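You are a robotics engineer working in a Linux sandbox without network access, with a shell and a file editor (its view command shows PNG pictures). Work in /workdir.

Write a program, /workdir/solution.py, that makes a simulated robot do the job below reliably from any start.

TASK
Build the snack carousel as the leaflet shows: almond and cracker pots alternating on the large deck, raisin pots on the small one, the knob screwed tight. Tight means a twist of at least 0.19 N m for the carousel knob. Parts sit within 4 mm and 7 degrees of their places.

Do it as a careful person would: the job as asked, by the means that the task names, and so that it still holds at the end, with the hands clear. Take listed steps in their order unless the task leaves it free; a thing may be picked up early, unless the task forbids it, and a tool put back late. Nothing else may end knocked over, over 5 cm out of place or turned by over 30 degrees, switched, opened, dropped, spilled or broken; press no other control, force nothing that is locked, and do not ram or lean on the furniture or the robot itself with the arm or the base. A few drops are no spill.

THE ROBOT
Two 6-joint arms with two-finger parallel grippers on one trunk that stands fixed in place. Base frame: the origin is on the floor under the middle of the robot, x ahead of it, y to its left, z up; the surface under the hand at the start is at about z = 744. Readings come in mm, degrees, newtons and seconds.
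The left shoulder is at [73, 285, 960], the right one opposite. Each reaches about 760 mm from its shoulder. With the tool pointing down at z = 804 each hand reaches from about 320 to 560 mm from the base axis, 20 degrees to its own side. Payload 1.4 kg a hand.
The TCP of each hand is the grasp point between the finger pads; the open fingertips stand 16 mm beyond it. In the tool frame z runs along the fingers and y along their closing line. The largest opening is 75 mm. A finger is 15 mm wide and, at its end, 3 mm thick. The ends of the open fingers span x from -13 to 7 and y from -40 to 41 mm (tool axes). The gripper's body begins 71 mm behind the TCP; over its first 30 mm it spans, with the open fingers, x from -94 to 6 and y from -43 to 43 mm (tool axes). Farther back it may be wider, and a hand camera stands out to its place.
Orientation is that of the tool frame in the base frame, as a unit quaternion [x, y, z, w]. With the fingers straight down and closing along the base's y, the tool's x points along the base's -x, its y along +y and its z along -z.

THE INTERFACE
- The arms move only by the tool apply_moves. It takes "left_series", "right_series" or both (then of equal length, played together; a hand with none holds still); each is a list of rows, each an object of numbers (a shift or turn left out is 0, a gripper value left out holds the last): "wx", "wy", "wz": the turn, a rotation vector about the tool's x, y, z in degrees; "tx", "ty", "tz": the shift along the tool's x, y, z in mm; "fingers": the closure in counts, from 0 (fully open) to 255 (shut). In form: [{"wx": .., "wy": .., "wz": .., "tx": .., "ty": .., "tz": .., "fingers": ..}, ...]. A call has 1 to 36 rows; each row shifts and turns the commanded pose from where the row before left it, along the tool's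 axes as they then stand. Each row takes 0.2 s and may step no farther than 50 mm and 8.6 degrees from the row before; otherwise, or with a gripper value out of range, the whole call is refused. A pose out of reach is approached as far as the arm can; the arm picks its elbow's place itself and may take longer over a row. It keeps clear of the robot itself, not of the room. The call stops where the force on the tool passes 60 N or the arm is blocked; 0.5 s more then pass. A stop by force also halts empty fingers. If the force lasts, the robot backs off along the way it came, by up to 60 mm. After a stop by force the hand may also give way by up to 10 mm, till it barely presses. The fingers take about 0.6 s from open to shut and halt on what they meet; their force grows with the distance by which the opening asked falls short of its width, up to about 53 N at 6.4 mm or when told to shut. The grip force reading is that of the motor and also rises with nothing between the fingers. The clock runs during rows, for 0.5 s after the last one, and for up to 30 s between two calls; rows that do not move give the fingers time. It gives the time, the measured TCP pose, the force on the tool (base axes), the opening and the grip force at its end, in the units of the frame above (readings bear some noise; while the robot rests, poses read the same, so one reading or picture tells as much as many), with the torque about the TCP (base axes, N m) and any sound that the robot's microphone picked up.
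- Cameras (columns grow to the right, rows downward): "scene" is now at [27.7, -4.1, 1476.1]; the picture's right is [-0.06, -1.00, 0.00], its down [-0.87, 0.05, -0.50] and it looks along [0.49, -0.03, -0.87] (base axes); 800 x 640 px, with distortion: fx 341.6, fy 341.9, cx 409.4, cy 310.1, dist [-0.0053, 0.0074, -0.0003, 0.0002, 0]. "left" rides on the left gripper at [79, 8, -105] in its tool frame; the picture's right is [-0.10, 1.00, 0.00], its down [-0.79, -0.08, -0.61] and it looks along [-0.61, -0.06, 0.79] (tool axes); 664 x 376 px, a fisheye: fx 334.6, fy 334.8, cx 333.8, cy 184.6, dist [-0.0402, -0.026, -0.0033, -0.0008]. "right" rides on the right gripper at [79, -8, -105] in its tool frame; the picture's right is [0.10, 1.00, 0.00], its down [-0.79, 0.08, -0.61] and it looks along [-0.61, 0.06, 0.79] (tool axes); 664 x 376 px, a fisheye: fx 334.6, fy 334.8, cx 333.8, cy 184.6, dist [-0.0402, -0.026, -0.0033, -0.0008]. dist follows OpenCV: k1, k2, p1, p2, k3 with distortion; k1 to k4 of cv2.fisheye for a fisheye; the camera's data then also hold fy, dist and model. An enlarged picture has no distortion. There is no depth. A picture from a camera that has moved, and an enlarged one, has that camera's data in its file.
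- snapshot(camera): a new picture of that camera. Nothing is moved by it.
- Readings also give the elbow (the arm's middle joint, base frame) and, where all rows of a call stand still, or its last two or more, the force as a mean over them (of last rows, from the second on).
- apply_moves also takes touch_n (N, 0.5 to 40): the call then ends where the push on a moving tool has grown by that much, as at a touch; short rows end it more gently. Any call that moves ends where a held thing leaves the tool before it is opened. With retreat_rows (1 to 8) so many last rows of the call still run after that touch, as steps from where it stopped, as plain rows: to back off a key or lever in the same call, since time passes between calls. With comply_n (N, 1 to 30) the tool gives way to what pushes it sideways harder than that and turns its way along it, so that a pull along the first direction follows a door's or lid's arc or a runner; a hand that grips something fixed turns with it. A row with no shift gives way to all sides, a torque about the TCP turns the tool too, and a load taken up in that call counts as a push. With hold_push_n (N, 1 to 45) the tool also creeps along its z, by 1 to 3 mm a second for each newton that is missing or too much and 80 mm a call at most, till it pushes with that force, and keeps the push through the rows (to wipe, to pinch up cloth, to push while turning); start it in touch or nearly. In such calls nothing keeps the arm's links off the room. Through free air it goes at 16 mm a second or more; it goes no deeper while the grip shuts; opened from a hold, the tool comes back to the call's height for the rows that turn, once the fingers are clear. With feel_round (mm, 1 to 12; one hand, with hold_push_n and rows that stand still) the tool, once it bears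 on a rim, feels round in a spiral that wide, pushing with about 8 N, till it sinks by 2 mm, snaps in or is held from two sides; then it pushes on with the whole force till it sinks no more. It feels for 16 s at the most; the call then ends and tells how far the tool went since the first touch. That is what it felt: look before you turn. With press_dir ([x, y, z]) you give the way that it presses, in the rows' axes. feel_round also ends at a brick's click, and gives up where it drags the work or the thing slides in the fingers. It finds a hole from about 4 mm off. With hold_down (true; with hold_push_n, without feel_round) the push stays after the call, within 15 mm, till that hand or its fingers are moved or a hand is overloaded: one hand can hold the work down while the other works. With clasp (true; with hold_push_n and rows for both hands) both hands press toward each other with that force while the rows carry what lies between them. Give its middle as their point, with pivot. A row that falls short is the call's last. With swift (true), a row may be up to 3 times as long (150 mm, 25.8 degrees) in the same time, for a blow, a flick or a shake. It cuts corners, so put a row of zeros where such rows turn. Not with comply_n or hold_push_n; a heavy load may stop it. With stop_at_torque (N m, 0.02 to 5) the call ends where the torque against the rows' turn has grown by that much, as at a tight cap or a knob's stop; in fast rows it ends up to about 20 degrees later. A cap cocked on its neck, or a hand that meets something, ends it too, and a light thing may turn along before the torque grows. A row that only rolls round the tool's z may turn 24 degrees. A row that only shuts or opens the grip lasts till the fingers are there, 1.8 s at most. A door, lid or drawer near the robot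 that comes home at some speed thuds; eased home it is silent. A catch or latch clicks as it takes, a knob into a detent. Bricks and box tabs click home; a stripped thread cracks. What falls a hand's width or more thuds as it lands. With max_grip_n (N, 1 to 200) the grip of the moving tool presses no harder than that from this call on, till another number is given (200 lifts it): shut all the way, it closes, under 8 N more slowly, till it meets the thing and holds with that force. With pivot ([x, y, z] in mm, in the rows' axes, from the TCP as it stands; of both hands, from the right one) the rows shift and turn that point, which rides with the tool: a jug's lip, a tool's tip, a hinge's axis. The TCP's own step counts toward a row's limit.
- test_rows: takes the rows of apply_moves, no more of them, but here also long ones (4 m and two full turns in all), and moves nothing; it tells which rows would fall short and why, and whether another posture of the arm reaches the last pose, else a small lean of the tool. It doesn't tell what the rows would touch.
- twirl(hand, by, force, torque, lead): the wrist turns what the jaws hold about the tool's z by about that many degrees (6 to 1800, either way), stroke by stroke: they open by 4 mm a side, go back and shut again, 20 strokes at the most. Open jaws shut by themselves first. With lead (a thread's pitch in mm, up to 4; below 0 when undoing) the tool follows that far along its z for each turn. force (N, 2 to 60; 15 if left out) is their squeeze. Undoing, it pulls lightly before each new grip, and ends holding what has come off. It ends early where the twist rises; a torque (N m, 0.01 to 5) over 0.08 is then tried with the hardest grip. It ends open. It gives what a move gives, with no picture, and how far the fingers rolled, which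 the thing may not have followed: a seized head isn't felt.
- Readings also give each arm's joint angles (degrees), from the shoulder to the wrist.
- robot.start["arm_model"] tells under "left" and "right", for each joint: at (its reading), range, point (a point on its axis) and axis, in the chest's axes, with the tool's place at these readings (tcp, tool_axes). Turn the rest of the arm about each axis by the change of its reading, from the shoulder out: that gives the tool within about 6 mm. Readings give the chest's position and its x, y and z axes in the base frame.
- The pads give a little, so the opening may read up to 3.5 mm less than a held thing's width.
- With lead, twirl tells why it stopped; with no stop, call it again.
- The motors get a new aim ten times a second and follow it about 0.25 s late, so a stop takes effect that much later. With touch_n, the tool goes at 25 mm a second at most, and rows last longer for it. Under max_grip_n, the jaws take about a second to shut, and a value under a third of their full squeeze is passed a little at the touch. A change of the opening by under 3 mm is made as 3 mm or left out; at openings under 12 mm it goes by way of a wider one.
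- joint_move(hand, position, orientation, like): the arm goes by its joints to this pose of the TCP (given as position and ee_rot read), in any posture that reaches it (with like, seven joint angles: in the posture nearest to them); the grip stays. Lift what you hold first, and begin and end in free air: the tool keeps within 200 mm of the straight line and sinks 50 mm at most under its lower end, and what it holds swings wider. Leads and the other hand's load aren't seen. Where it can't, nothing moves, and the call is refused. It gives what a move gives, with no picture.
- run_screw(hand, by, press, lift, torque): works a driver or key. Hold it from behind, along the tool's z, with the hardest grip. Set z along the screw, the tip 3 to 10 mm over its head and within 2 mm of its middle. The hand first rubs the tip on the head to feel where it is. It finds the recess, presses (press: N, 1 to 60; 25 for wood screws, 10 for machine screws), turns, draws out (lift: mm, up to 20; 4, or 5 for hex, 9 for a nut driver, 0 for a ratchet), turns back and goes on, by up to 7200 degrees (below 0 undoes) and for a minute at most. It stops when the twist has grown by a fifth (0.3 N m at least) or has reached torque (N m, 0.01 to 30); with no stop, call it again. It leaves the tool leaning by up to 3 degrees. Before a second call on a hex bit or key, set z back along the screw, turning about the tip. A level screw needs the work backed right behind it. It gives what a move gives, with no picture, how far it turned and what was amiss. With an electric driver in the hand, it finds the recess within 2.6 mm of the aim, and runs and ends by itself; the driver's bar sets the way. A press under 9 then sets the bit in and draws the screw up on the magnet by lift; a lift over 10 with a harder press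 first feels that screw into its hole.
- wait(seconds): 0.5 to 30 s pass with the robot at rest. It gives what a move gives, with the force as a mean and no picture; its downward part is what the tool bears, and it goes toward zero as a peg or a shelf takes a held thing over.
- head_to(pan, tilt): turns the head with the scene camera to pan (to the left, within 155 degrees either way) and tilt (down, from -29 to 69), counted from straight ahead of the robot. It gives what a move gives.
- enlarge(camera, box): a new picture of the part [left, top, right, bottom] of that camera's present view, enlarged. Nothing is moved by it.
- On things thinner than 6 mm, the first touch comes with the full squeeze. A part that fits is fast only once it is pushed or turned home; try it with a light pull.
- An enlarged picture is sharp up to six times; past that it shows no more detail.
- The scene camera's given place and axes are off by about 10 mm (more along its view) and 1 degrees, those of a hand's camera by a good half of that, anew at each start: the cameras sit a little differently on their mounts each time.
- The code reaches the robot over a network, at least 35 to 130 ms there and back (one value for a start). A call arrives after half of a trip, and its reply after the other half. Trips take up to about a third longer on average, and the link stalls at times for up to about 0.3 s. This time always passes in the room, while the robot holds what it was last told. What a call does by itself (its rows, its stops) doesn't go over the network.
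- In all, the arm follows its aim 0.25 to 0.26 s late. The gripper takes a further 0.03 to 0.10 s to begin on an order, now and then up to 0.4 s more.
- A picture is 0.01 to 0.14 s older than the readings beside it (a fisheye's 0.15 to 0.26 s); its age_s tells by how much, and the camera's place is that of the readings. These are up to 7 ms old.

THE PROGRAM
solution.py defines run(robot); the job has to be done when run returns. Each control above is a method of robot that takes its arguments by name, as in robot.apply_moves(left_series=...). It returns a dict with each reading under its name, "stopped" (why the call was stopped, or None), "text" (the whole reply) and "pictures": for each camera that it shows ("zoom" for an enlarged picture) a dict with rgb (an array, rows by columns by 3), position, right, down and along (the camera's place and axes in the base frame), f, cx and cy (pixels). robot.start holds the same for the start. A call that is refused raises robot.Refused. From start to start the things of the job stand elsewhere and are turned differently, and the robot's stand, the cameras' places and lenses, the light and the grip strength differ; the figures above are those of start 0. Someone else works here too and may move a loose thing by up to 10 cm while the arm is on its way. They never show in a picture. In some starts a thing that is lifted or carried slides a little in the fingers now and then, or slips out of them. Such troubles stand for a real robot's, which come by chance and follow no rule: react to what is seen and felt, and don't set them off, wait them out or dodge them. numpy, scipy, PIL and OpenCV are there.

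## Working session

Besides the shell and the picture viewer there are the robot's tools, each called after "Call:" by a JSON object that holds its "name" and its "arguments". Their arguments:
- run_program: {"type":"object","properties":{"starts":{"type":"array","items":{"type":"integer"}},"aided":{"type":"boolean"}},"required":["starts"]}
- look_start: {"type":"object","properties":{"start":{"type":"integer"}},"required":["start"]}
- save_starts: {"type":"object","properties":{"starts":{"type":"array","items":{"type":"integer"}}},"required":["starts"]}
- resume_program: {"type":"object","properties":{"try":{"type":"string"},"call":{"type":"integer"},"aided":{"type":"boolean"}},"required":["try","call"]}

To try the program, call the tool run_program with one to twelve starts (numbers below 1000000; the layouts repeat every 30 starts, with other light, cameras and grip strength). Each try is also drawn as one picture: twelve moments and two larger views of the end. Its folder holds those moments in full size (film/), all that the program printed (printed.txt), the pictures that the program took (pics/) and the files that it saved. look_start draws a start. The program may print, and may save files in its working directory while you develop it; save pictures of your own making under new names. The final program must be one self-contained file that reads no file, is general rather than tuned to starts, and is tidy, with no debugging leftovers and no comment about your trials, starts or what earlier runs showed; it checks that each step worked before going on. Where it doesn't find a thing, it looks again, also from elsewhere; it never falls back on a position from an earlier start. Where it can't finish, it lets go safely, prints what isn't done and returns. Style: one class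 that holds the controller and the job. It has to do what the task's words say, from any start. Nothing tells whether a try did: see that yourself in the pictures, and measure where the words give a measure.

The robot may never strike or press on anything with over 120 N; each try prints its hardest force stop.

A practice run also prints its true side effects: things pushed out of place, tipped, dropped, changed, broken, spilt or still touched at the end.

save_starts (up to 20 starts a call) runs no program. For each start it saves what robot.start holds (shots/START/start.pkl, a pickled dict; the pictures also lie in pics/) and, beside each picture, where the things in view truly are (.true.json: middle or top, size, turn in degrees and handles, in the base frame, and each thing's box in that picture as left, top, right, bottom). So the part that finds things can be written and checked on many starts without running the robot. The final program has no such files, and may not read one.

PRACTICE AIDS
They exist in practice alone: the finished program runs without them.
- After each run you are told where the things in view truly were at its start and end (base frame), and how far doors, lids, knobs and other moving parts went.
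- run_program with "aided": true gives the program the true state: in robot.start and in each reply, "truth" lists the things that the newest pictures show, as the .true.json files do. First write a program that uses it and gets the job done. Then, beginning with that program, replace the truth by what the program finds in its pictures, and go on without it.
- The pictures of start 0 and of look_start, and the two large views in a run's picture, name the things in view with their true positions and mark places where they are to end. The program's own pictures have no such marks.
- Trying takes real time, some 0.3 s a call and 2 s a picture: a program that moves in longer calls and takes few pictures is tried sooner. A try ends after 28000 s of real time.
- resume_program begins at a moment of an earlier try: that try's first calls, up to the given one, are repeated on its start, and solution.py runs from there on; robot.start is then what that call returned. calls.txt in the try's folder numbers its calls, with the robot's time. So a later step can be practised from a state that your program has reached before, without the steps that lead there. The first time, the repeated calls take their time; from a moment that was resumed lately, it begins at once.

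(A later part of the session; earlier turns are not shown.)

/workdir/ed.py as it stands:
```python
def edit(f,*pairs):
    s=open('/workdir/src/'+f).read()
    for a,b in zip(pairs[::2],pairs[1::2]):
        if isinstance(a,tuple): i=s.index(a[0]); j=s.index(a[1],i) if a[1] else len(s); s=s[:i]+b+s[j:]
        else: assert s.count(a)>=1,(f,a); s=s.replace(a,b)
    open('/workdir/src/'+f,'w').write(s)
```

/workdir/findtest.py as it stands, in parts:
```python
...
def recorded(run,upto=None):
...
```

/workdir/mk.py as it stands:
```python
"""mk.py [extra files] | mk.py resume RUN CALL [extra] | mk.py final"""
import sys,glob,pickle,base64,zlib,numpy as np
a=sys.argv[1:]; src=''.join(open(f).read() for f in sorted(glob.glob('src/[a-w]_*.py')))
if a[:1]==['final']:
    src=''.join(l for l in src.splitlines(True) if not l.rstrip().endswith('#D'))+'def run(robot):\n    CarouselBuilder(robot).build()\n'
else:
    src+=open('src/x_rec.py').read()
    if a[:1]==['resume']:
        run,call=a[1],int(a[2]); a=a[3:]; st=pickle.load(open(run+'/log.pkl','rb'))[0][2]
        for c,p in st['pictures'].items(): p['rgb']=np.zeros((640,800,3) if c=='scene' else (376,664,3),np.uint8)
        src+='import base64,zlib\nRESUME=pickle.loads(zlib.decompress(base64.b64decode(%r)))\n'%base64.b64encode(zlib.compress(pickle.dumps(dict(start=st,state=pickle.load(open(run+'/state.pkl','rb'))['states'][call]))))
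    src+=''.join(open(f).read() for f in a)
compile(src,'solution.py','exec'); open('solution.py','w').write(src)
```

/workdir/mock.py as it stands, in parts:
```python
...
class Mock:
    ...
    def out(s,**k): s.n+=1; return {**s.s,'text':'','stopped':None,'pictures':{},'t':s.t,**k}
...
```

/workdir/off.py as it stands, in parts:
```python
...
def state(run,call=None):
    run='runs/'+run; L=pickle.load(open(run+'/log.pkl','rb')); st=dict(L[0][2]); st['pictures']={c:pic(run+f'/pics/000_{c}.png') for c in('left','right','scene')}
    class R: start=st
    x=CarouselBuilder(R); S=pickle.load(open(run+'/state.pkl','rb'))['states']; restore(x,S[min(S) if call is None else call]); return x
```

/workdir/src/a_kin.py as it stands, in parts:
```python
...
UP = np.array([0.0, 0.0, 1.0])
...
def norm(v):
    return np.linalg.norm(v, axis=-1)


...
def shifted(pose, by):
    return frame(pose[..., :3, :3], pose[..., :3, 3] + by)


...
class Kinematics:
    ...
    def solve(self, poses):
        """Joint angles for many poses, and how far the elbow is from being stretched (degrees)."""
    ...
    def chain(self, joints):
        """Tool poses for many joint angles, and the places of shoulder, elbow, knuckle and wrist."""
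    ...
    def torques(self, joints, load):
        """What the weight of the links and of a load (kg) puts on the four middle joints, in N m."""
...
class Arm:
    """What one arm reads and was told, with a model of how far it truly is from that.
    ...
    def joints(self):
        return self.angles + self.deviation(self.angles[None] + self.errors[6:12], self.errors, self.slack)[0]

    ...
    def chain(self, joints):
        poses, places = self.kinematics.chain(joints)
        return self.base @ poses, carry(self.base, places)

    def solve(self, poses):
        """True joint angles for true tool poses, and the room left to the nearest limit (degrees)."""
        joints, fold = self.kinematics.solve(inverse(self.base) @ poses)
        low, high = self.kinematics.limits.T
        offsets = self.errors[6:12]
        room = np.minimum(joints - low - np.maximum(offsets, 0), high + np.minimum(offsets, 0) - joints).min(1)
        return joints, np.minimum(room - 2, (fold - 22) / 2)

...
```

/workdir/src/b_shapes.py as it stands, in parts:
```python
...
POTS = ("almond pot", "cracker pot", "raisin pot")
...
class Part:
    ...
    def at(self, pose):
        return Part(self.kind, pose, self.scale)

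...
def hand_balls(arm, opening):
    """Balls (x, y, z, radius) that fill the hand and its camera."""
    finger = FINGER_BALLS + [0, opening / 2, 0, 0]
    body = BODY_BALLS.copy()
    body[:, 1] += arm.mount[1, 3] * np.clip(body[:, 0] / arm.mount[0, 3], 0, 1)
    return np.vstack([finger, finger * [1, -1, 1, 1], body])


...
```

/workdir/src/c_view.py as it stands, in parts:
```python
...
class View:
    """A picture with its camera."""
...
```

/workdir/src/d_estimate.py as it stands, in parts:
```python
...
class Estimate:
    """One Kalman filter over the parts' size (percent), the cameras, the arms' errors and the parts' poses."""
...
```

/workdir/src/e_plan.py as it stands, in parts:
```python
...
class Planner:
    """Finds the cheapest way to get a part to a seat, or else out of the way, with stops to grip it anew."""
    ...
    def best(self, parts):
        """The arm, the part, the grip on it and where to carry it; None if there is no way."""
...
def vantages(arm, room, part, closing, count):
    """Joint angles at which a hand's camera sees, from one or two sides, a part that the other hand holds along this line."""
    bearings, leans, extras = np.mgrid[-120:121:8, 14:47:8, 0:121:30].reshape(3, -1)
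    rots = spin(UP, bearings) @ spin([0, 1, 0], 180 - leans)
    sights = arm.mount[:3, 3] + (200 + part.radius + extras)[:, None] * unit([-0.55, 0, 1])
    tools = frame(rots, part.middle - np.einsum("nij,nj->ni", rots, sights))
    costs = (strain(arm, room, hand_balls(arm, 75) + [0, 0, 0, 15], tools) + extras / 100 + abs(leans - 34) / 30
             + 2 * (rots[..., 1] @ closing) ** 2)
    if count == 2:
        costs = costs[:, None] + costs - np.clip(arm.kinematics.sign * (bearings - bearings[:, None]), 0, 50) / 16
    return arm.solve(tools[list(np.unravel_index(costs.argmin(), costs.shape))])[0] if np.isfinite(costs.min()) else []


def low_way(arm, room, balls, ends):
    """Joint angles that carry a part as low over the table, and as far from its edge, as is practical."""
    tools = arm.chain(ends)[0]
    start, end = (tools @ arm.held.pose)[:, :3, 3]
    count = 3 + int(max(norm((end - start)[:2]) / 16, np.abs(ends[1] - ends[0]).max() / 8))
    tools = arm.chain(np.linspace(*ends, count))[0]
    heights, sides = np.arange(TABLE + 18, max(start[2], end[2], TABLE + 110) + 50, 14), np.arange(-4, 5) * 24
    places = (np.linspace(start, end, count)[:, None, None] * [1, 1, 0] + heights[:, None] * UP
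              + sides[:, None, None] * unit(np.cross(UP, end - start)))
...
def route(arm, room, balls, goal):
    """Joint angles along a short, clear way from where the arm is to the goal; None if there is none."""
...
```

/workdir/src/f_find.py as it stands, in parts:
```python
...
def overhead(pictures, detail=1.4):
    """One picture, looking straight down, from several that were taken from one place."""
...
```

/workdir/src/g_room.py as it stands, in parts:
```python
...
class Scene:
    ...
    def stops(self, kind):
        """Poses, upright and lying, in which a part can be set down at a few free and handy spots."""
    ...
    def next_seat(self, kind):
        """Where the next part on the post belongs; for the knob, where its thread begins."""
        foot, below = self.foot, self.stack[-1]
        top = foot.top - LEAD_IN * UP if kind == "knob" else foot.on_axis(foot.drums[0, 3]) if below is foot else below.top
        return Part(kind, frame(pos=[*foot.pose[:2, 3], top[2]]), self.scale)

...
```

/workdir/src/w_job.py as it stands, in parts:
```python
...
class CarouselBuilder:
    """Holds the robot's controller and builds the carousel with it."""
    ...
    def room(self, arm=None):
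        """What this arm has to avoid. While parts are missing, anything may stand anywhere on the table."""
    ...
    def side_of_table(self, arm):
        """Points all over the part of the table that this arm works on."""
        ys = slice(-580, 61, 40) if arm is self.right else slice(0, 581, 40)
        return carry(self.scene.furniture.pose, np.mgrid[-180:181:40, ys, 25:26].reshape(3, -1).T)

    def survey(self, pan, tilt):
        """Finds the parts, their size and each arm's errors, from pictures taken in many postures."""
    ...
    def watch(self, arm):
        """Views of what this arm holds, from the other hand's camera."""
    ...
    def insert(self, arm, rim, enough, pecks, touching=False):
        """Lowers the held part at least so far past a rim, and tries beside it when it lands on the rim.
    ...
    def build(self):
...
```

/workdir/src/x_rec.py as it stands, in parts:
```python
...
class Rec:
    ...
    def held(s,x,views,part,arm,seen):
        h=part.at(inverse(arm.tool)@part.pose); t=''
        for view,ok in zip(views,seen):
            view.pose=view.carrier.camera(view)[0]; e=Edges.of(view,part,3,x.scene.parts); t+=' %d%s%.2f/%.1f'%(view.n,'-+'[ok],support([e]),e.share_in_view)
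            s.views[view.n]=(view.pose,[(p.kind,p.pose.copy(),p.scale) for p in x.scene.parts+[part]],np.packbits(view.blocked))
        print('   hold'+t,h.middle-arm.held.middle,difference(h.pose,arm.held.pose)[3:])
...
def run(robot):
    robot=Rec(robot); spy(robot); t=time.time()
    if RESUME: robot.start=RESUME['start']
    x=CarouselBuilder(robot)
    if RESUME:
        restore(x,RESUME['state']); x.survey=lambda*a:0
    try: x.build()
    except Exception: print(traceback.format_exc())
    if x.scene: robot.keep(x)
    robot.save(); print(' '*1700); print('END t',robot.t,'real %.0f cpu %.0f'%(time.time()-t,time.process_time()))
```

```bash
cd /workdir && export OMP_NUM_THREADS=1 OPENBLAS_NUM_THREADS=1; sed -i "s/print(' '\*1700)/print(' '*2400)/" src/x_rec.py; cat > mock2.py <<'E'
"""mock2.py RUN [call]: whole job on the surveyed scene, perfect robot, no vision"""
import sys; from off import *
import mock
class M(mock.Mock):
    def __init__(s,x):
        s.x=x; s.g=globals(); s.start=x.robot.start; s.s={k:v for k,v in s.start.items() if k!='pictures'}; s.n=s.t=0
        s.K={a.side:a.kinematics for a in x.arms}; s.T={a.side:a.command for a in x.arms}
        for a in x.arms: s.apply_moves(**{a.side+'_series':[dict.fromkeys(('tx','ty','tz','wx','wy','wz'),0)]})
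    def joint_move(s,**k): return s.out()
    def apply_moves(s,**k):
        mock.Mock.apply_moves(s,**k); s.n-=1
        for a in s.x.arms:
            h=a.side; q=s.K[h].solve(s.T[h][None])[0]; q=q[0]+np.pad(a.GIVE*(s.K[h].torques(q,a.load)-s.K[h].torques(q,0))[0],1); T=s.K[h].chain(q[None])[0][0]
            s.s[h+'_position']=list(T[:3,3]); s.s[h+'_ee_rot']=list(Rotation.from_matrix(T[:3,:3]).as_quat()); s.s[h+'_joint angles']=list(np.insert(q,2,0))
        return s.out()
def go(run,call=None):
    x=state(run,call); m=M(x); x.robot=Rec(m); x.robot.keep=lambda x:0; x.survey=lambda*a:0
    for a in x.arms: a.drift=0
    Arm.spans=lambda a,p:True; Estimate.observe=lambda*a,**k:True
    blank=View(x.robot.start['pictures']['left'],x.left); blank.blocked[:]=1
    x.hand_view=x.look=lambda*a:blank; x.confirm=x.look_again=x.find_knob=lambda*a:0; x.head_view=lambda:blank
    def check(arm,watched):
        if watched:
            n=len(x.watch(arm))
            if n<(1 if arm.held.kind in POTS else 2): print('FEW VIEWS',arm.held.kind,n)
    x.check_hold=check
    peck=x.peck; x.peck=lambda a,r,o,t=False:peck(a,r,o,t)*(norm(o)<5.4)
    def stroke(arm,tool,deg):
        x.scene.stack[-1].pose=shifted(x.scene.stack[-1].pose,-8*UP); CarouselBuilder.stroke(x,arm,tool,deg); return deg,True
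    x.stroke=stroke
    t=time.time(); x.build(); print('MOCK',run,m.n,'calls %.0f s, cpu %.0f'%(m.t,time.time()-t))
if __name__=='__main__': go(sys.argv[1],*map(int,sys.argv[2:]))
E
mkdir -p mk; (python3 mock2.py 018_start10 > mk/10.txt 2>&1 &  python3 mock2.py 018_start0 > mk/0.txt 2>&1; wait); for s in 10 0; do grep -v -E 'peck|closed|slide|STEP' mk/$s.txt | cut -c1-140; done
```

```text
 plan right bearing [ 505. -172.  754.] tilt 0 lean -55 hold 3 cost 5.9 take 4.4 stops 0 seat
 plan right almond pot [ 664. -138.  773.] tilt 17 lean -50 hold 0 cost 8.1 take 2.7 stops 1 (array([ 520., -220.,  777.]), array([0., 0., 1
 plan left large deck [559. 176. 767.] tilt 0 lean -55 hold 1 cost 4.7 take 3.8 stops 0 seat
 plan right cracker pot [ 584. -190.  777.] tilt 0 lean -30 hold 0 cost 3.0 take 2.5 stops 0 seat
   turn -32 of -32 share -0.3 [ 0.1 -0.4 -0.7]
 plan right almond pot [481. -94. 768.] tilt 0 lean 25 hold 0 cost 2.8 take 2.2 stops 0 seat
   turn -51 of -55 share 0.0 [-1.1  1.7 -0.9]
 plan right cracker pot [ 560. -390.  777.] tilt 0 lean -30 hold 0 cost 3.6 take 2.9 stops 0 seat
   turn -63 of -62 share 0.7 [-1.1  1.6 -0.7]
 plan right almond pot [ 520. -220.  777.] tilt 0 lean 25 hold 0 cost 3.1 take 2.4 stops 0 seat
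   turn -49 of -60 share 0.0 [ 0.4 -0.8 -0.9]
 plan right cracker pot [ 653. -339.  777.] tilt 0 lean -40 hold 0 cost 3.7 take 3.1 stops 0 seat
   turn -70 of -68 share 1.0 [-0.9  1.7 -0.6]
 plan right almond pot [ 653. -415.  776.] tilt 0 lean -40 hold 0 cost 4.2 take 3.4 stops 0 seat
 plan right long spacer [ 495. -379.  768.] tilt 0 lean -45 hold 0 cost 4.2 take 3.3 stops 0 seat
 plan left small deck [602. 454. 765.] tilt 0 lean -50 hold 1 cost 5.1 take 4.4 stops 0 seat
 plan right raisin pot [ 570. -291.  770.] tilt 0 lean -30 hold 0 cost 3.5 take 2.7 stops 0 seat
   turn 40 of 95 share 0.0 [ 0.3 -1.  -0.7]
 plan right raisin pot [ 434. -451.  759.] tilt 90 lean 55 hold 0 cost 5.9 take 3.9 stops 0 seat
FEW VIEWS raisin pot 0
   turn -6 of -130 share -0.1 [0.8 0.  0.4]
 plan right raisin pot [ 692. -550.  762.] tilt 0 lean -55 hold 1 cost 6.3 take 5.6 stops 0 seat
   route gap 22 slack 2.9 [20.  15.7]
 plan right short spacer [ 516. -313.  757.] tilt 0 lean -45 hold 2 cost 6.1 take 4.2 stops 0 seat
 plan right collar [ 482. -509.  747.] tilt 35 lean -40 hold 3 cost 6.7 take 5.2 stops 0 seat
 plan right knob [ 543. -492.  768.] tilt 0 lean -50 hold 0 cost 4.3 take 3.8 stops 0 seat
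   first 37.4991369869262 82.5
   sank [-1.3  0.7 -9. ] [-0.  0.  0.] [-0.3 -0.7  0.5]
   strokes left 37.5 70.00000000000001
   stroke gap -16.7 turned 38 [-47.8  43.  -84.4  13.8  16.2   1.8] [0. 5. 0.] [ 0.1  0.5 -0.3]
The carousel is built and its knob is tight.
MOCK 018_start10 368 calls 676 s, cpu 37
 plan left bearing [ 371. -181.  754.] tilt 0 lean -55 hold 3 cost 6.0 take 4.5 stops 0 seat
 plan right cracker pot [428. -91. 771.] tilt 11 lean 0 hold 0 cost 6.7 take 1.3 stops 1 (array([ 410., -170.,  777.]), array([0., 0., 1.]))
 plan left large deck [369. 243. 767.] tilt 0 lean 30 hold 0 cost 3.7 take 2.7 stops 0 seat
 plan right almond pot [ 464. -228.  777.] tilt 0 lean 0 hold 0 cost 2.5 take 1.8 stops 0 seat
   route gap 22 slack -10.1 [27.  24.4]
FEW VIEWS almond pot 0
   turn 44 of 43 share 0.0 [ 0.7 -1.6 -1. ]
 plan right cracker pot [ 410. -170.  777.] tilt 0 lean 0 hold 0 cost 2.3 take 1.7 stops 0 seat
   turn 56 of 56 share 0.0 [ 0.2 -0.3 -1. ]
 plan right almond pot [ 551. -131.  777.] tilt 0 lean 5 hold 0 cost 2.7 take 2.2 stops 0 seat
   turn 60 of 59 share 0.0 [ 0.5 -1.  -1.2]
 plan right cracker pot [ 533. -223.  777.] tilt 0 lean 0 hold 0 cost 2.6 take 2.0 stops 0 seat
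   turn 60 of 59 share 0.0 [ 0.9 -1.5 -0.9]
 plan right almond pot [ 392. -398.  777.] tilt 0 lean 0 hold 0 cost 2.8 take 2.3 stops 0 seat
   turn 59 of 59 share 0.0 [ 0.3 -0.5 -0.9]
 plan right cracker pot [ 602. -298.  768.] tilt 0 lean -25 hold 0 cost 3.8 take 2.9 stops 0 seat
 plan right long spacer [ 396. -233.  768.] tilt 0 lean -45 hold 0 cost 3.9 take 3.1 stops 0 seat
 plan left small deck [516. 491. 765.] tilt 0 lean 15 hold 1 cost 4.6 take 3.7 stops 0 seat
 plan right raisin pot [ 464. -308.  770.] tilt 0 lean 10 hold 0 cost 3.0 take 2.3 stops 0 seat
   turn 47 of 61 share -0.3 [-0.  -0.  -1.3]
 plan right raisin pot [ 555. -375.  770.] tilt 0 lean 5 hold 0 cost 3.5 take 2.6 stops 0 seat
   turn 105 of 120 share 0.0 [ 0.6 -1.  -1.2]
 plan right raisin pot [ 468. -450.  770.] tilt 0 lean 5 hold 0 cost 3.5 take 2.7 stops 0 seat
   turn 30 of 30 share 0.2 [-0.   0.5  2.4]
 plan left short spacer [348. -43. 748.] tilt 0 lean 10 hold 1 cost 4.6 take 2.5 stops 0 seat
 plan right collar [ 395. -460.  753.] tilt 0 lean 15 hold 2 cost 5.4 take 3.8 stops 0 seat
 plan right knob [ 556. -469.  768.] tilt 0 lean -30 hold 0 cost 3.9 take 3.4 stops 0 seat
   first 59.99877558575113 120.0
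   sank [ 1.3  1.2 -7.3] [ 0. -0.  0.] [-0.1 -0.3  0.5]
   strokes left 150.0 29.999999999999993
   stroke gap -8.1 turned 150 [-21.4  19.1  -8.1   5.    5.7   0.1] [ 2. -2.  0.] [ 0.5 -0.4 -0.6]
The carousel is built and its knob is tight.
MOCK 018_start0 386 calls 757 s, cpu 66
```

```bash
cd /workdir && cat > e1.py <<'E'
from ed import edit
edit('e_plan.py',
'np.mgrid[-120:121:8, 14:47:8, 0:121:30]','np.mgrid[-120:121:8, 6:63:8, 0:181:30]',
('''    if count == 2:
        costs = costs[:, None]''','def low_way'),
'''    joints, apart = arm.solve(tools)[0], np.clip(arm.kinematics.sign * (bearings - bearings[:, None]), 0, 50)
    for _ in range(4):
        totals = costs if count == 1 else costs[:, None] + costs - apart / 16
        if np.isinf(totals.min()):
            break
        chosen = joints[list(np.unravel_index(totals.argmin(), totals.shape))]
        cut_off = [goal for goal in chosen if route(arm, room, hand_balls(arm, 75) + [0, 0, 0, 10], goal) is None]
        if not cut_off:
            return chosen
        costs[cdist(joints, cut_off).min(1) < 40] = np.inf
    return []


''')
E
python3 e1.py; cat > src/x9.py <<'E'
def _b(self): self.survey(0,57)
CarouselBuilder.build=_b
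E
python3 mk.py src/x9.py
```

```text
(no output)
```

Call:
{"name": "run_program", "arguments": {"starts": [36,42,43,46,50,52,53,54,56,57]}}

```text
start 36: the program ran to its end; ended at 132 s after 77 calls; force stops 0; side effects: none; picture: runs/020_start36/film.png
truly, at the start (base frame, mm): thrust bearing middle [464.0, -193.0, 762.0], turned 136.0 degrees; large deck middle [457.0, 289.0, 775.0], turned -70.0 degrees; almond pot middle [564.0, -130.0, 785.0], turned -2.0 degrees; cracker pot middle [378.0, -212.0, 782.0], turned -6.0 degrees; almond pot middle [509.0, -435.0, 785.0], turned -19.0 degrees; cracker pot middle [614.0, -272.0, 780.0], turned 12.0 degrees; almond pot middle [613.0, -198.0, 781.0], turned -101.0 degrees; cracker pot middle [500.0, -52.0, 780.0], turned -9.0 degrees; long spacer middle [613.0, -70.0, 767.0], turned -15.0 degrees; small deck middle [465.0, 530.0, 774.0], turned -128.0 degrees; raisin pot middle [583.0, -458.0, 778.0], turned -9.0 degrees; raisin pot middle [491.0, -276.0, 778.0], turned -82.0 degrees; raisin pot middle [489.0, -351.0, 778.0], turned -42.0 degrees; short spacer middle [396.0, -84.0, 761.0], turned 64.0 degrees; brass collar middle [608.0, -361.0, 752.0], turned -83.0 degrees; carousel knob middle [412.0, -436.0, 775.0], turned 20.0 degrees
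truly, at the end (base frame, mm): thrust bearing middle [464.0, -193.0, 762.0], turned 136.0 degrees; large deck middle [457.0, 289.0, 775.0], turned -70.0 degrees; almond pot middle [564.0, -130.0, 785.0], turned -2.0 degrees; cracker pot middle [378.0, -212.0, 782.0], turned -6.0 degrees; almond pot middle [509.0, -435.0, 785.0], turned -19.0 degrees; cracker pot middle [614.0, -272.0, 780.0], turned 12.0 degrees; almond pot middle [613.0, -198.0, 781.0], turned -101.0 degrees; cracker pot middle [500.0, -52.0, 780.0], turned -9.0 degrees; long spacer middle [613.0, -70.0, 767.0], turned -15.0 degrees; small deck middle [465.0, 530.0, 774.0], turned -128.0 degrees; raisin pot middle [583.0, -458.0, 778.0], turned -9.0 degrees; raisin pot middle [491.0, -276.0, 778.0], turned -82.0 degrees; raisin pot middle [489.0, -351.0, 778.0], turned -42.0 degrees; short spacer middle [396.0, -84.0, 761.0], turned 64.0 degrees; brass collar middle [608.0, -361.0, 752.0], turned -83.0 degrees; carousel knob middle [412.0, -436.0, 775.0], turned 20.0 degrees
7/65*
  find cracker pot 0.95/13* 0.85/65
  find cracker pot 0.85/65*
                                                                                                                                                                                                                                                                                                                                                                                                                                                                                                                                                                                                                                                                                                                                                                                                                                                                                                                                                                                                                                                                                                                                                                                                                                                                                                                  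                                                                                                                                                                                                                                                                                                                                                                                                                                                                                                                                                                                                                                                                                                                                                                                                                                                                                                                                                                                                                                                                                                                                                                              
END t 131.2 real 791 cpu 118

start 42: the simulator could not run this start; take another

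start 43: the program ran to its end; ended at 160 s after 77 calls; force stops 0; side effects: none; picture: runs/020_start43/film.png
truly, at the start (base frame, mm): thrust bearing middle [416.0, -134.0, 753.0], turned -91.0 degrees; large deck middle [517.0, 299.0, 766.0], turned -80.0 degrees; almond pot middle [577.0, -68.0, 773.0], turned 86.0 degrees; cracker pot middle [595.0, -224.0, 778.0], turned -175.0 degrees; almond pot middle [501.0, -380.0, 778.0], turned 49.0 degrees; cracker pot middle [589.0, -304.0, 778.0], turned -92.0 degrees; almond pot middle [489.0, -216.0, 778.0], turned -121.0 degrees; cracker pot middle [488.0, -127.0, 778.0], turned 92.0 degrees; long spacer middle [635.0, -183.0, 749.0], turned -90.0 degrees; small deck middle [461.0, 499.0, 763.0], turned 2.0 degrees; raisin pot middle [441.0, -543.0, 758.0], turned 179.0 degrees; raisin pot middle [488.0, -296.0, 771.0], turned -81.0 degrees; raisin pot middle [333.0, -217.0, 758.0], turned 91.0 degrees; short spacer middle [391.0, -298.0, 756.0], turned -63.0 degrees; brass collar middle [403.0, -432.0, 752.0], turned 152.0 degrees; carousel knob middle [540.0, -486.0, 768.0], turned -35.0 degrees
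truly, at the end (base frame, mm): thrust bearing middle [416.0, -134.0, 753.0], turned -91.0 degrees; large deck middle [517.0, 299.0, 766.0], turned -80.0 degrees; almond pot middle [577.0, -68.0, 773.0], turned 86.0 degrees; cracker pot middle [595.0, -224.0, 778.0], turned -175.0 degrees; almond pot middle [501.0, -380.0, 778.0], turned 49.0 degrees; cracker pot middle [589.0, -304.0, 778.0], turned -92.0 degrees; almond pot middle [489.0, -216.0, 778.0], turned -121.0 degrees; cracker pot middle [488.0, -127.0, 778.0], turned 92.0 degrees; long spacer middle [635.0, -183.0, 749.0], turned -90.0 degrees; small deck middle [461.0, 499.0, 763.0], turned 2.0 degrees; raisin pot middle [441.0, -543.0, 758.0], turned 179.0 degrees; raisin pot middle [488.0, -296.0, 771.0], turned -81.0 degrees; raisin pot middle [333.0, -217.0, 758.0], turned 91.0 degrees; short spacer middle [391.0, -298.0, 756.0], turned -63.0 degrees; brass collar middle [403.0, -432.0, 752.0], turned 152.0 degrees; carousel knob middle [540.0, -486.0, 768.0], turned -35.0 degrees
.14/0*
  find long spacer 0.77/92* 0.75/92
  find long spacer 0.89/88*
                                                                                                                                                                                                                                                                                                                                                                                                                                                                                                                                                                                                                                                                                                                                                                                                                                                                                                                                                                                                                                                                                                                                                                                                                                                                                                              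                                                                                                                                                                                                                                                                                                                                                                                                                                                                                                                                                                                                                                                                                                                                                                                                                                                                                                                                                                                                                                                                                                                                                                                  
END t 160.2 real 780 cpu 84

start 46: the program ran to its end; ended at 137 s after 83 calls; force stops 0; side effects: none; picture: runs/020_start46/film.png
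truly, at the start (base frame, mm): thrust bearing middle [368.0, -195.0, 757.0], turned 179.0 degrees; large deck middle [422.0, 248.0, 769.0], turned -82.0 degrees; almond pot middle [596.0, -115.0, 779.0], turned 112.0 degrees; cracker pot middle [568.0, -199.0, 781.0], turned -88.0 degrees; almond pot middle [559.0, -401.0, 781.0], turned -124.0 degrees; cracker pot middle [544.0, -295.0, 781.0], turned 84.0 degrees; almond pot middle [466.0, -222.0, 781.0], turned -116.0 degrees; cracker pot middle [460.0, -143.0, 781.0], turned -156.0 degrees; long spacer middle [452.0, -85.0, 762.0], turned -130.0 degrees; small deck middle [399.0, 479.0, 767.0], turned -65.0 degrees; raisin pot middle [554.0, -489.0, 774.0], turned -130.0 degrees; raisin pot middle [472.0, -300.0, 774.0], turned -76.0 degrees; raisin pot middle [362.0, -471.0, 769.0], turned 34.0 degrees; short spacer middle [366.0, -137.0, 760.0], turned -28.0 degrees; brass collar middle [499.0, -473.0, 755.0], turned 100.0 degrees; carousel knob middle [475.0, -398.0, 771.0], turned 96.0 degrees
truly, at the end (base frame, mm): thrust bearing middle [368.0, -195.0, 757.0], turned 179.0 degrees; large deck middle [422.0, 248.0, 769.0], turned -82.0 degrees; almond pot middle [596.0, -115.0, 779.0], turned 112.0 degrees; cracker pot middle [568.0, -199.0, 781.0], turned -88.0 degrees; almond pot middle [559.0, -401.0, 781.0], turned -124.0 degrees; cracker pot middle [544.0, -295.0, 781.0], turned 84.0 degrees; almond pot middle [466.0, -222.0, 781.0], turned -116.0 degrees; cracker pot middle [460.0, -143.0, 781.0], turned -156.0 degrees; long spacer middle [452.0, -85.0, 762.0], turned -130.0 degrees; small deck middle [399.0, 479.0, 767.0], turned -65.0 degrees; raisin pot middle [554.0, -489.0, 774.0],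 turned -130.0 degrees; raisin pot middle [472.0, -300.0, 774.0], turned -76.0 degrees; raisin pot middle [362.0, -471.0, 769.0], turned 34.0 degrees; short spacer middle [366.0, -137.0, 760.0], turned -28.0 degrees; brass collar middle [499.0, -473.0, 755.0], turned 100.0 degrees; carousel knob middle [475.0, -398.0, 771.0], turned 96.0 degrees
.73/48 0.89/0*
  find long spacer 0.92/0*
  find short spacer 0.90/0*
                                                                                                                                                                                                                                                                                                                                                                                                                                                                                                                                                                                                                                                                                                                                                                                                                                                                                                                                                                                                                                                                                                                                                                                                                                                                                                                                                                                                                                                                                                                                                                                                                                                                                                                                                                                                                                                                                                                                                                                                                                                              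                                                                                                                                                                                                                                                                                                                                                                                                                                  
END t 137.0 real 813 cpu 104

start 50: the program did not end by itself; ended at 101 s after 62 calls; force stops 0; side effects: none; picture: runs/020_start50/film.png
truly, at the start (base frame, mm): thrust bearing middle [449.0, -75.0, 750.0], turned -89.0 degrees; large deck middle [486.0, 336.0, 764.0], turned -75.0 degrees; almond pot middle [667.0, -92.0, 775.0], turned 9.0 degrees; cracker pot middle [695.0, -149.0, 760.0], turned -86.0 degrees; almond pot middle [534.0, -361.0, 776.0], turned 25.0 degrees; cracker pot middle [437.0, -200.0, 776.0], turned 149.0 degrees; almond pot middle [528.0, -157.0, 776.0], turned -119.0 degrees; cracker pot middle [528.0, -20.0, 775.0], turned 94.0 degrees; long spacer middle [607.0, -36.0, 766.0], turned -53.0 degrees; small deck middle [452.0, 566.0, 762.0], turned -81.0 degrees; raisin pot middle [499.0, -436.0, 769.0], turned -7.0 degrees; raisin pot middle [519.0, -259.0, 769.0], turned 46.0 degrees; raisin pot middle [442.0, -369.0, 769.0], turned -63.0 degrees; short spacer middle [434.0, -9.0, 747.0], turned -5.0 degrees; brass collar middle [601.0, -369.0, 749.0], turned -35.0 degrees; carousel knob middle [629.0, -448.0, 766.0], turned -100.0 degrees
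truly, at the end (base frame, mm): thrust bearing middle [449.0, -75.0, 750.0], turned -89.0 degrees; large deck middle [486.0, 336.0, 764.0], turned -75.0 degrees; almond pot middle [667.0, -92.0, 775.0], turned 9.0 degrees; cracker pot middle [695.0, -149.0, 760.0], turned -86.0 degrees; almond pot middle [534.0, -361.0, 776.0], turned 25.0 degrees; cracker pot middle [437.0, -200.0, 776.0], turned 149.0 degrees; almond pot middle [528.0, -157.0, 776.0], turned -119.0 degrees; cracker pot middle [528.0, -20.0, 775.0], turned 94.0 degrees; long spacer middle [607.0, -36.0, 766.0], turned -53.0 degrees; small deck middle [452.0, 566.0, 762.0], turned -81.0 degrees; raisin pot middle [499.0, -436.0, 769.0], turned -7.0 degrees; raisin pot middle [519.0, -259.0, 769.0], turned 46.0 degrees; raisin pot middle [442.0, -369.0, 769.0], turned -63.0 degrees; short spacer middle [434.0, -9.0, 747.0], turned -5.0 degrees; brass collar middle [601.0, -369.0, 749.0], turned -35.0 degrees; carousel knob middle [629.0, -448.0, 766.0], turned -100.0 degrees
  find foot 0.71/0*
  find large deck 0.98/0*
  find small deck 0.89/0*
  find raisin pot 1.02/0* 1.04/0* 1.03/0*
  find cracker pot 0.96/0* 0.87/0 0.51/0 0.60/0
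  find almond pot 0.87/0 0.82/0 0.54/0
calib 7 8 1.085324080637688
calib 11 19 1.0824705816100955
  find raisin pot 1.20/0* 1.12/0* 0.96/0*

start 52: the program did not end by itself; ended at 101 s after 62 calls; force stops 0; side effects: none; picture: runs/020_start52/film.png
truly, at the start (base frame, mm): thrust bearing middle [409.0, -111.0, 753.0], turned -91.0 degrees; large deck middle [479.0, 276.0, 767.0], turned 167.0 degrees; almond pot middle [581.0, -101.0, 778.0], turned 51.0 degrees; cracker pot middle [485.0, -51.0, 775.0], turned -85.0 degrees; almond pot middle [653.0, -442.0, 762.0], turned -91.0 degrees; cracker pot middle [564.0, -275.0, 778.0], turned 81.0 degrees; almond pot middle [598.0, -211.0, 778.0], turned 7.0 degrees; cracker pot middle [485.0, -126.0, 778.0], turned -157.0 degrees; long spacer middle [600.0, -42.0, 758.0], turned 14.0 degrees; small deck middle [416.0, 523.0, 765.0], turned 128.0 degrees; raisin pot middle [523.0, -420.0, 771.0], turned 1.0 degrees; raisin pot middle [459.0, -252.0, 771.0], turned -13.0 degrees; raisin pot middle [480.0, -482.0, 771.0], turned -101.0 degrees; short spacer middle [395.0, -39.0, 749.0], turned 31.0 degrees; brass collar middle [454.0, -393.0, 752.0], turned 26.0 degrees; carousel knob middle [392.0, -397.0, 768.0], turned 0.0 degrees
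truly, at the end (base frame, mm): thrust bearing middle [409.0, -111.0, 753.0], turned -91.0 degrees; large deck middle [479.0, 276.0, 767.0], turned 167.0 degrees; almond pot middle [581.0, -101.0, 778.0], turned 51.0 degrees; cracker pot middle [485.0, -51.0, 775.0], turned -85.0 degrees; almond pot middle [653.0, -442.0, 762.0], turned -91.0 degrees; cracker pot middle [564.0, -275.0, 778.0], turned 81.0 degrees; almond pot middle [598.0, -211.0, 778.0], turned 7.0 degrees; cracker pot middle [485.0, -126.0, 778.0], turned -157.0 degrees; long spacer middle [600.0, -42.0, 758.0], turned 14.0 degrees; small deck middle [416.0, 523.0, 765.0], turned 128.0 degrees; raisin pot middle [523.0, -420.0, 771.0], turned 1.0 degrees; raisin pot middle [459.0, -252.0, 771.0], turned -13.0 degrees; raisin pot middle [480.0, -482.0, 771.0], turned -101.0 degrees; short spacer middle [395.0, -39.0, 749.0], turned 31.0 degrees; brass collar middle [454.0, -393.0, 752.0], turned 26.0 degrees; carousel knob middle [392.0, -397.0, 768.0], turned 0.0 degrees
  find foot 0.65/0*
  find large deck 0.98/0*
  find small deck 0.88/0*
  find raisin pot 1.03/0* 1.03/0* 0.99/0*
  find cracker pot 0.95/0* 0.85/0 0.89/0*
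  find almond pot 0.83/0 0.73/0 0.53/0 0.62/0 0.52/0
calib 7 8 1.0651165738022899
calib 11 19 1.0644910435067456
  find raisin pot 1.23/0* 1.16/0* 1.17/0*
  find cracker pot 1.14/0* 0.99/0* 1.05/17*
  find almond pot 0.96/0* 0.90/0* 0.60/87 0.75/88 0.96/93*
  find bearing 0.90/0*

start 53: the simulator could not run this start; take another

start 54: the simulator could not run this start; take another

start 56: the simulator could not run this start; take another

start 57: the program ran to its end; ended at 168 s after 77 calls; force stops 0; side effects: none; picture: runs/020_start57/film.png
truly, at the start (base frame, mm): thrust bearing middle [426.0, -208.0, 745.0], turned -53.0 degrees; large deck middle [474.0, 114.0, 761.0], turned -168.0 degrees; almond pot middle [617.0, -222.0, 768.0], turned -45.0 degrees; cracker pot middle [629.0, -381.0, 767.0], turned 20.0 degrees; almond pot middle [596.0, -624.0, 767.0], turned 1.0 degrees; cracker pot middle [511.0, -424.0, 771.0], turned -167.0 degrees; almond pot middle [505.0, -340.0, 771.0], turned -122.0 degrees; cracker pot middle [530.0, -263.0, 771.0], turned 35.0 degrees; long spacer middle [470.0, -278.0, 762.0], turned 154.0 degrees; small deck middle [479.0, 396.0, 759.0], turned 149.0 degrees; raisin pot middle [401.0, -642.0, 753.0], turned 174.0 degrees; raisin pot middle [407.0, -345.0, 765.0], turned 151.0 degrees; raisin pot middle [354.0, -518.0, 753.0], turned -93.0 degrees; short spacer middle [569.0, -455.0, 751.0], turned 179.0 degrees; brass collar middle [618.0, -556.0, 739.0], turned -79.0 degrees; carousel knob middle [480.0, -596.0, 762.0], turned 28.0 degrees
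truly, at the end (base frame, mm): thrust bearing middle [426.0, -208.0, 745.0], turned -53.0 degrees; large deck middle [474.0, 114.0, 761.0], turned -168.0 degrees; almond pot middle [617.0, -222.0, 768.0], turned -45.0 degrees; cracker pot middle [629.0, -381.0, 767.0], turned 20.0 degrees; almond pot middle [596.0, -624.0, 767.0], turned 1.0 degrees; cracker pot middle [511.0, -424.0, 771.0], turned -167.0 degrees; almond pot middle [505.0, -340.0, 771.0], turned -122.0 degrees; cracker pot middle [530.0, -263.0, 771.0], turned 35.0 degrees; long spacer middle [470.0, -278.0, 762.0], turned 154.0 degrees; small deck middle [479.0, 396.0, 759.0], turned 149.0 degrees; raisin pot middle [401.0, -642.0, 753.0], turned 174.0 degrees; raisin pot middle [407.0, -345.0, 765.0], turned 151.0 degrees; raisin pot middle [354.0, -518.0, 753.0], turned -93.0 degrees; short spacer middle [569.0, -455.0, 751.0], turned 179.0 degrees; brass collar middle [618.0, -556.0, 739.0], turned -79.0 degrees; carousel knob middle [480.0, -596.0, 762.0], turned 28.0 degrees
d collar 1.07/0*
  find raisin pot 0.84/93*
  find raisin pot 0.99/89*
                                                                                                                                                                                                                                                                                                                                                                                                                                                                                                                                                                                                                                                                                                                                                                                                                                                                                                                                                                                                                                                                                                                                                                                                                                                                                                           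                                                                                                                                                                                                                                                                                                                                                                                                                                                                                                                                                                                                                                                                                                                                                                                                                                                                                                                                                                                                                                                                                                                                                                                     
END t 168.0 real 797 cpu 89
```

```bash
cd /workdir && export OMP_NUM_THREADS=1 OPENBLAS_NUM_THREADS=1; free -m; cat /sys/fs/cgroup/memory.max /sys/fs/cgroup/memory.peak /sys/fs/cgroup/memory.events 2>/dev/null; dmesg 2>/dev/null | tail -5; df -h /workdir | tail -1; du -sh runs; tail -c 300 runs/020_start50/printed.txt; cat > t.py <<'E'
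from findtest import *
import resource,tracemalloc
run='runs/020_start46'
x,V=recorded(run); W=dict(V); rss=lambda:resource.getrusage(0).ru_maxrss//1024
print('loaded',rss())
x.call=lambda*a,**k:0; x.clear_view=x.look_again=lambda:0; x.overhead_view=lambda:overhead(V['scene'][:3])
def tour(arm,*a,**k): print('tour',rss()); return W.pop(arm.side,[])
T=x.tour; x.tour=tour
x.survey(0,57); print('end',rss())
tracemalloc.start()
x.travel=lambda*a:0; x.park=lambda**k:0; x.hand_view=lambda*a:0; T(x.right,x.side_of_table(x.right),8); print('outlooks',tracemalloc.get_traced_memory()[1]>>20); tracemalloc.reset_peak()
sc=x.scene; seat=sc.next_seat('bearing'); Planner(x.arms,x.room(),sc.stops('bearing'),seat,160).best([p for p in sc.loose if p.kind=='bearing']); print('plan',tracemalloc.get_traced_memory()[1]>>20); tracemalloc.reset_peak()
p=[p for p in sc.loose if p.kind=='almond pot']; Planner(x.arms,x.room(),sc.stops('almond pot')).best(p); print('plan',tracemalloc.get_traced_memory()[1]>>20); tracemalloc.reset_peak()
vantages(x.left,x.room(x.left),seat.at(shifted(seat.pose,190*UP)),np.array([0,1,0]),2); print('vant',tracemalloc.get_traced_memory()[1]>>20)
E
python3 t.py | grep -v find
```

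```text
               total        used        free      shared  buff/cache   available
Mem:            3984         355        3616          13         232        3629
Swap:              0           0           0
/dev/vda        252G  2.7G   79G   4% /
1.1G	runs
find foot 0.71/0*
  find large deck 0.98/0*
  find small deck 0.89/0*
  find raisin pot 1.02/0* 1.04/0* 1.03/0*
  find cracker pot 0.96/0* 0.87/0 0.51/0 0.60/0
  find almond pot 0.87/0 0.82/0 0.54/0
calib 7 8 1.085324080637688
calib 11 19 1.0824705816100955
  find raisin pot 1.20/0* 1.12/0* 0.96/0*
loaded 133
tour 390
tour 390
calib 7 8 1.0067310552745836
tour 390
tour 390
calib 18 26 1.0111230200373083
tour 916
end 916
outlooks 269
 plan left bearing [ 367. -193.  755.] tilt 0 lean -55 hold 3 cost 6.0 take 4.5 stops 0 seat
plan 36
 plan right almond pot [ 465. -220.  779.] tilt 0 lean 0 hold 0 cost 6.7 take 1.3 stops 1 (array([ 410., -350.,  779.]), array([0., 0., 1.]))
plan 63
vant 69
```

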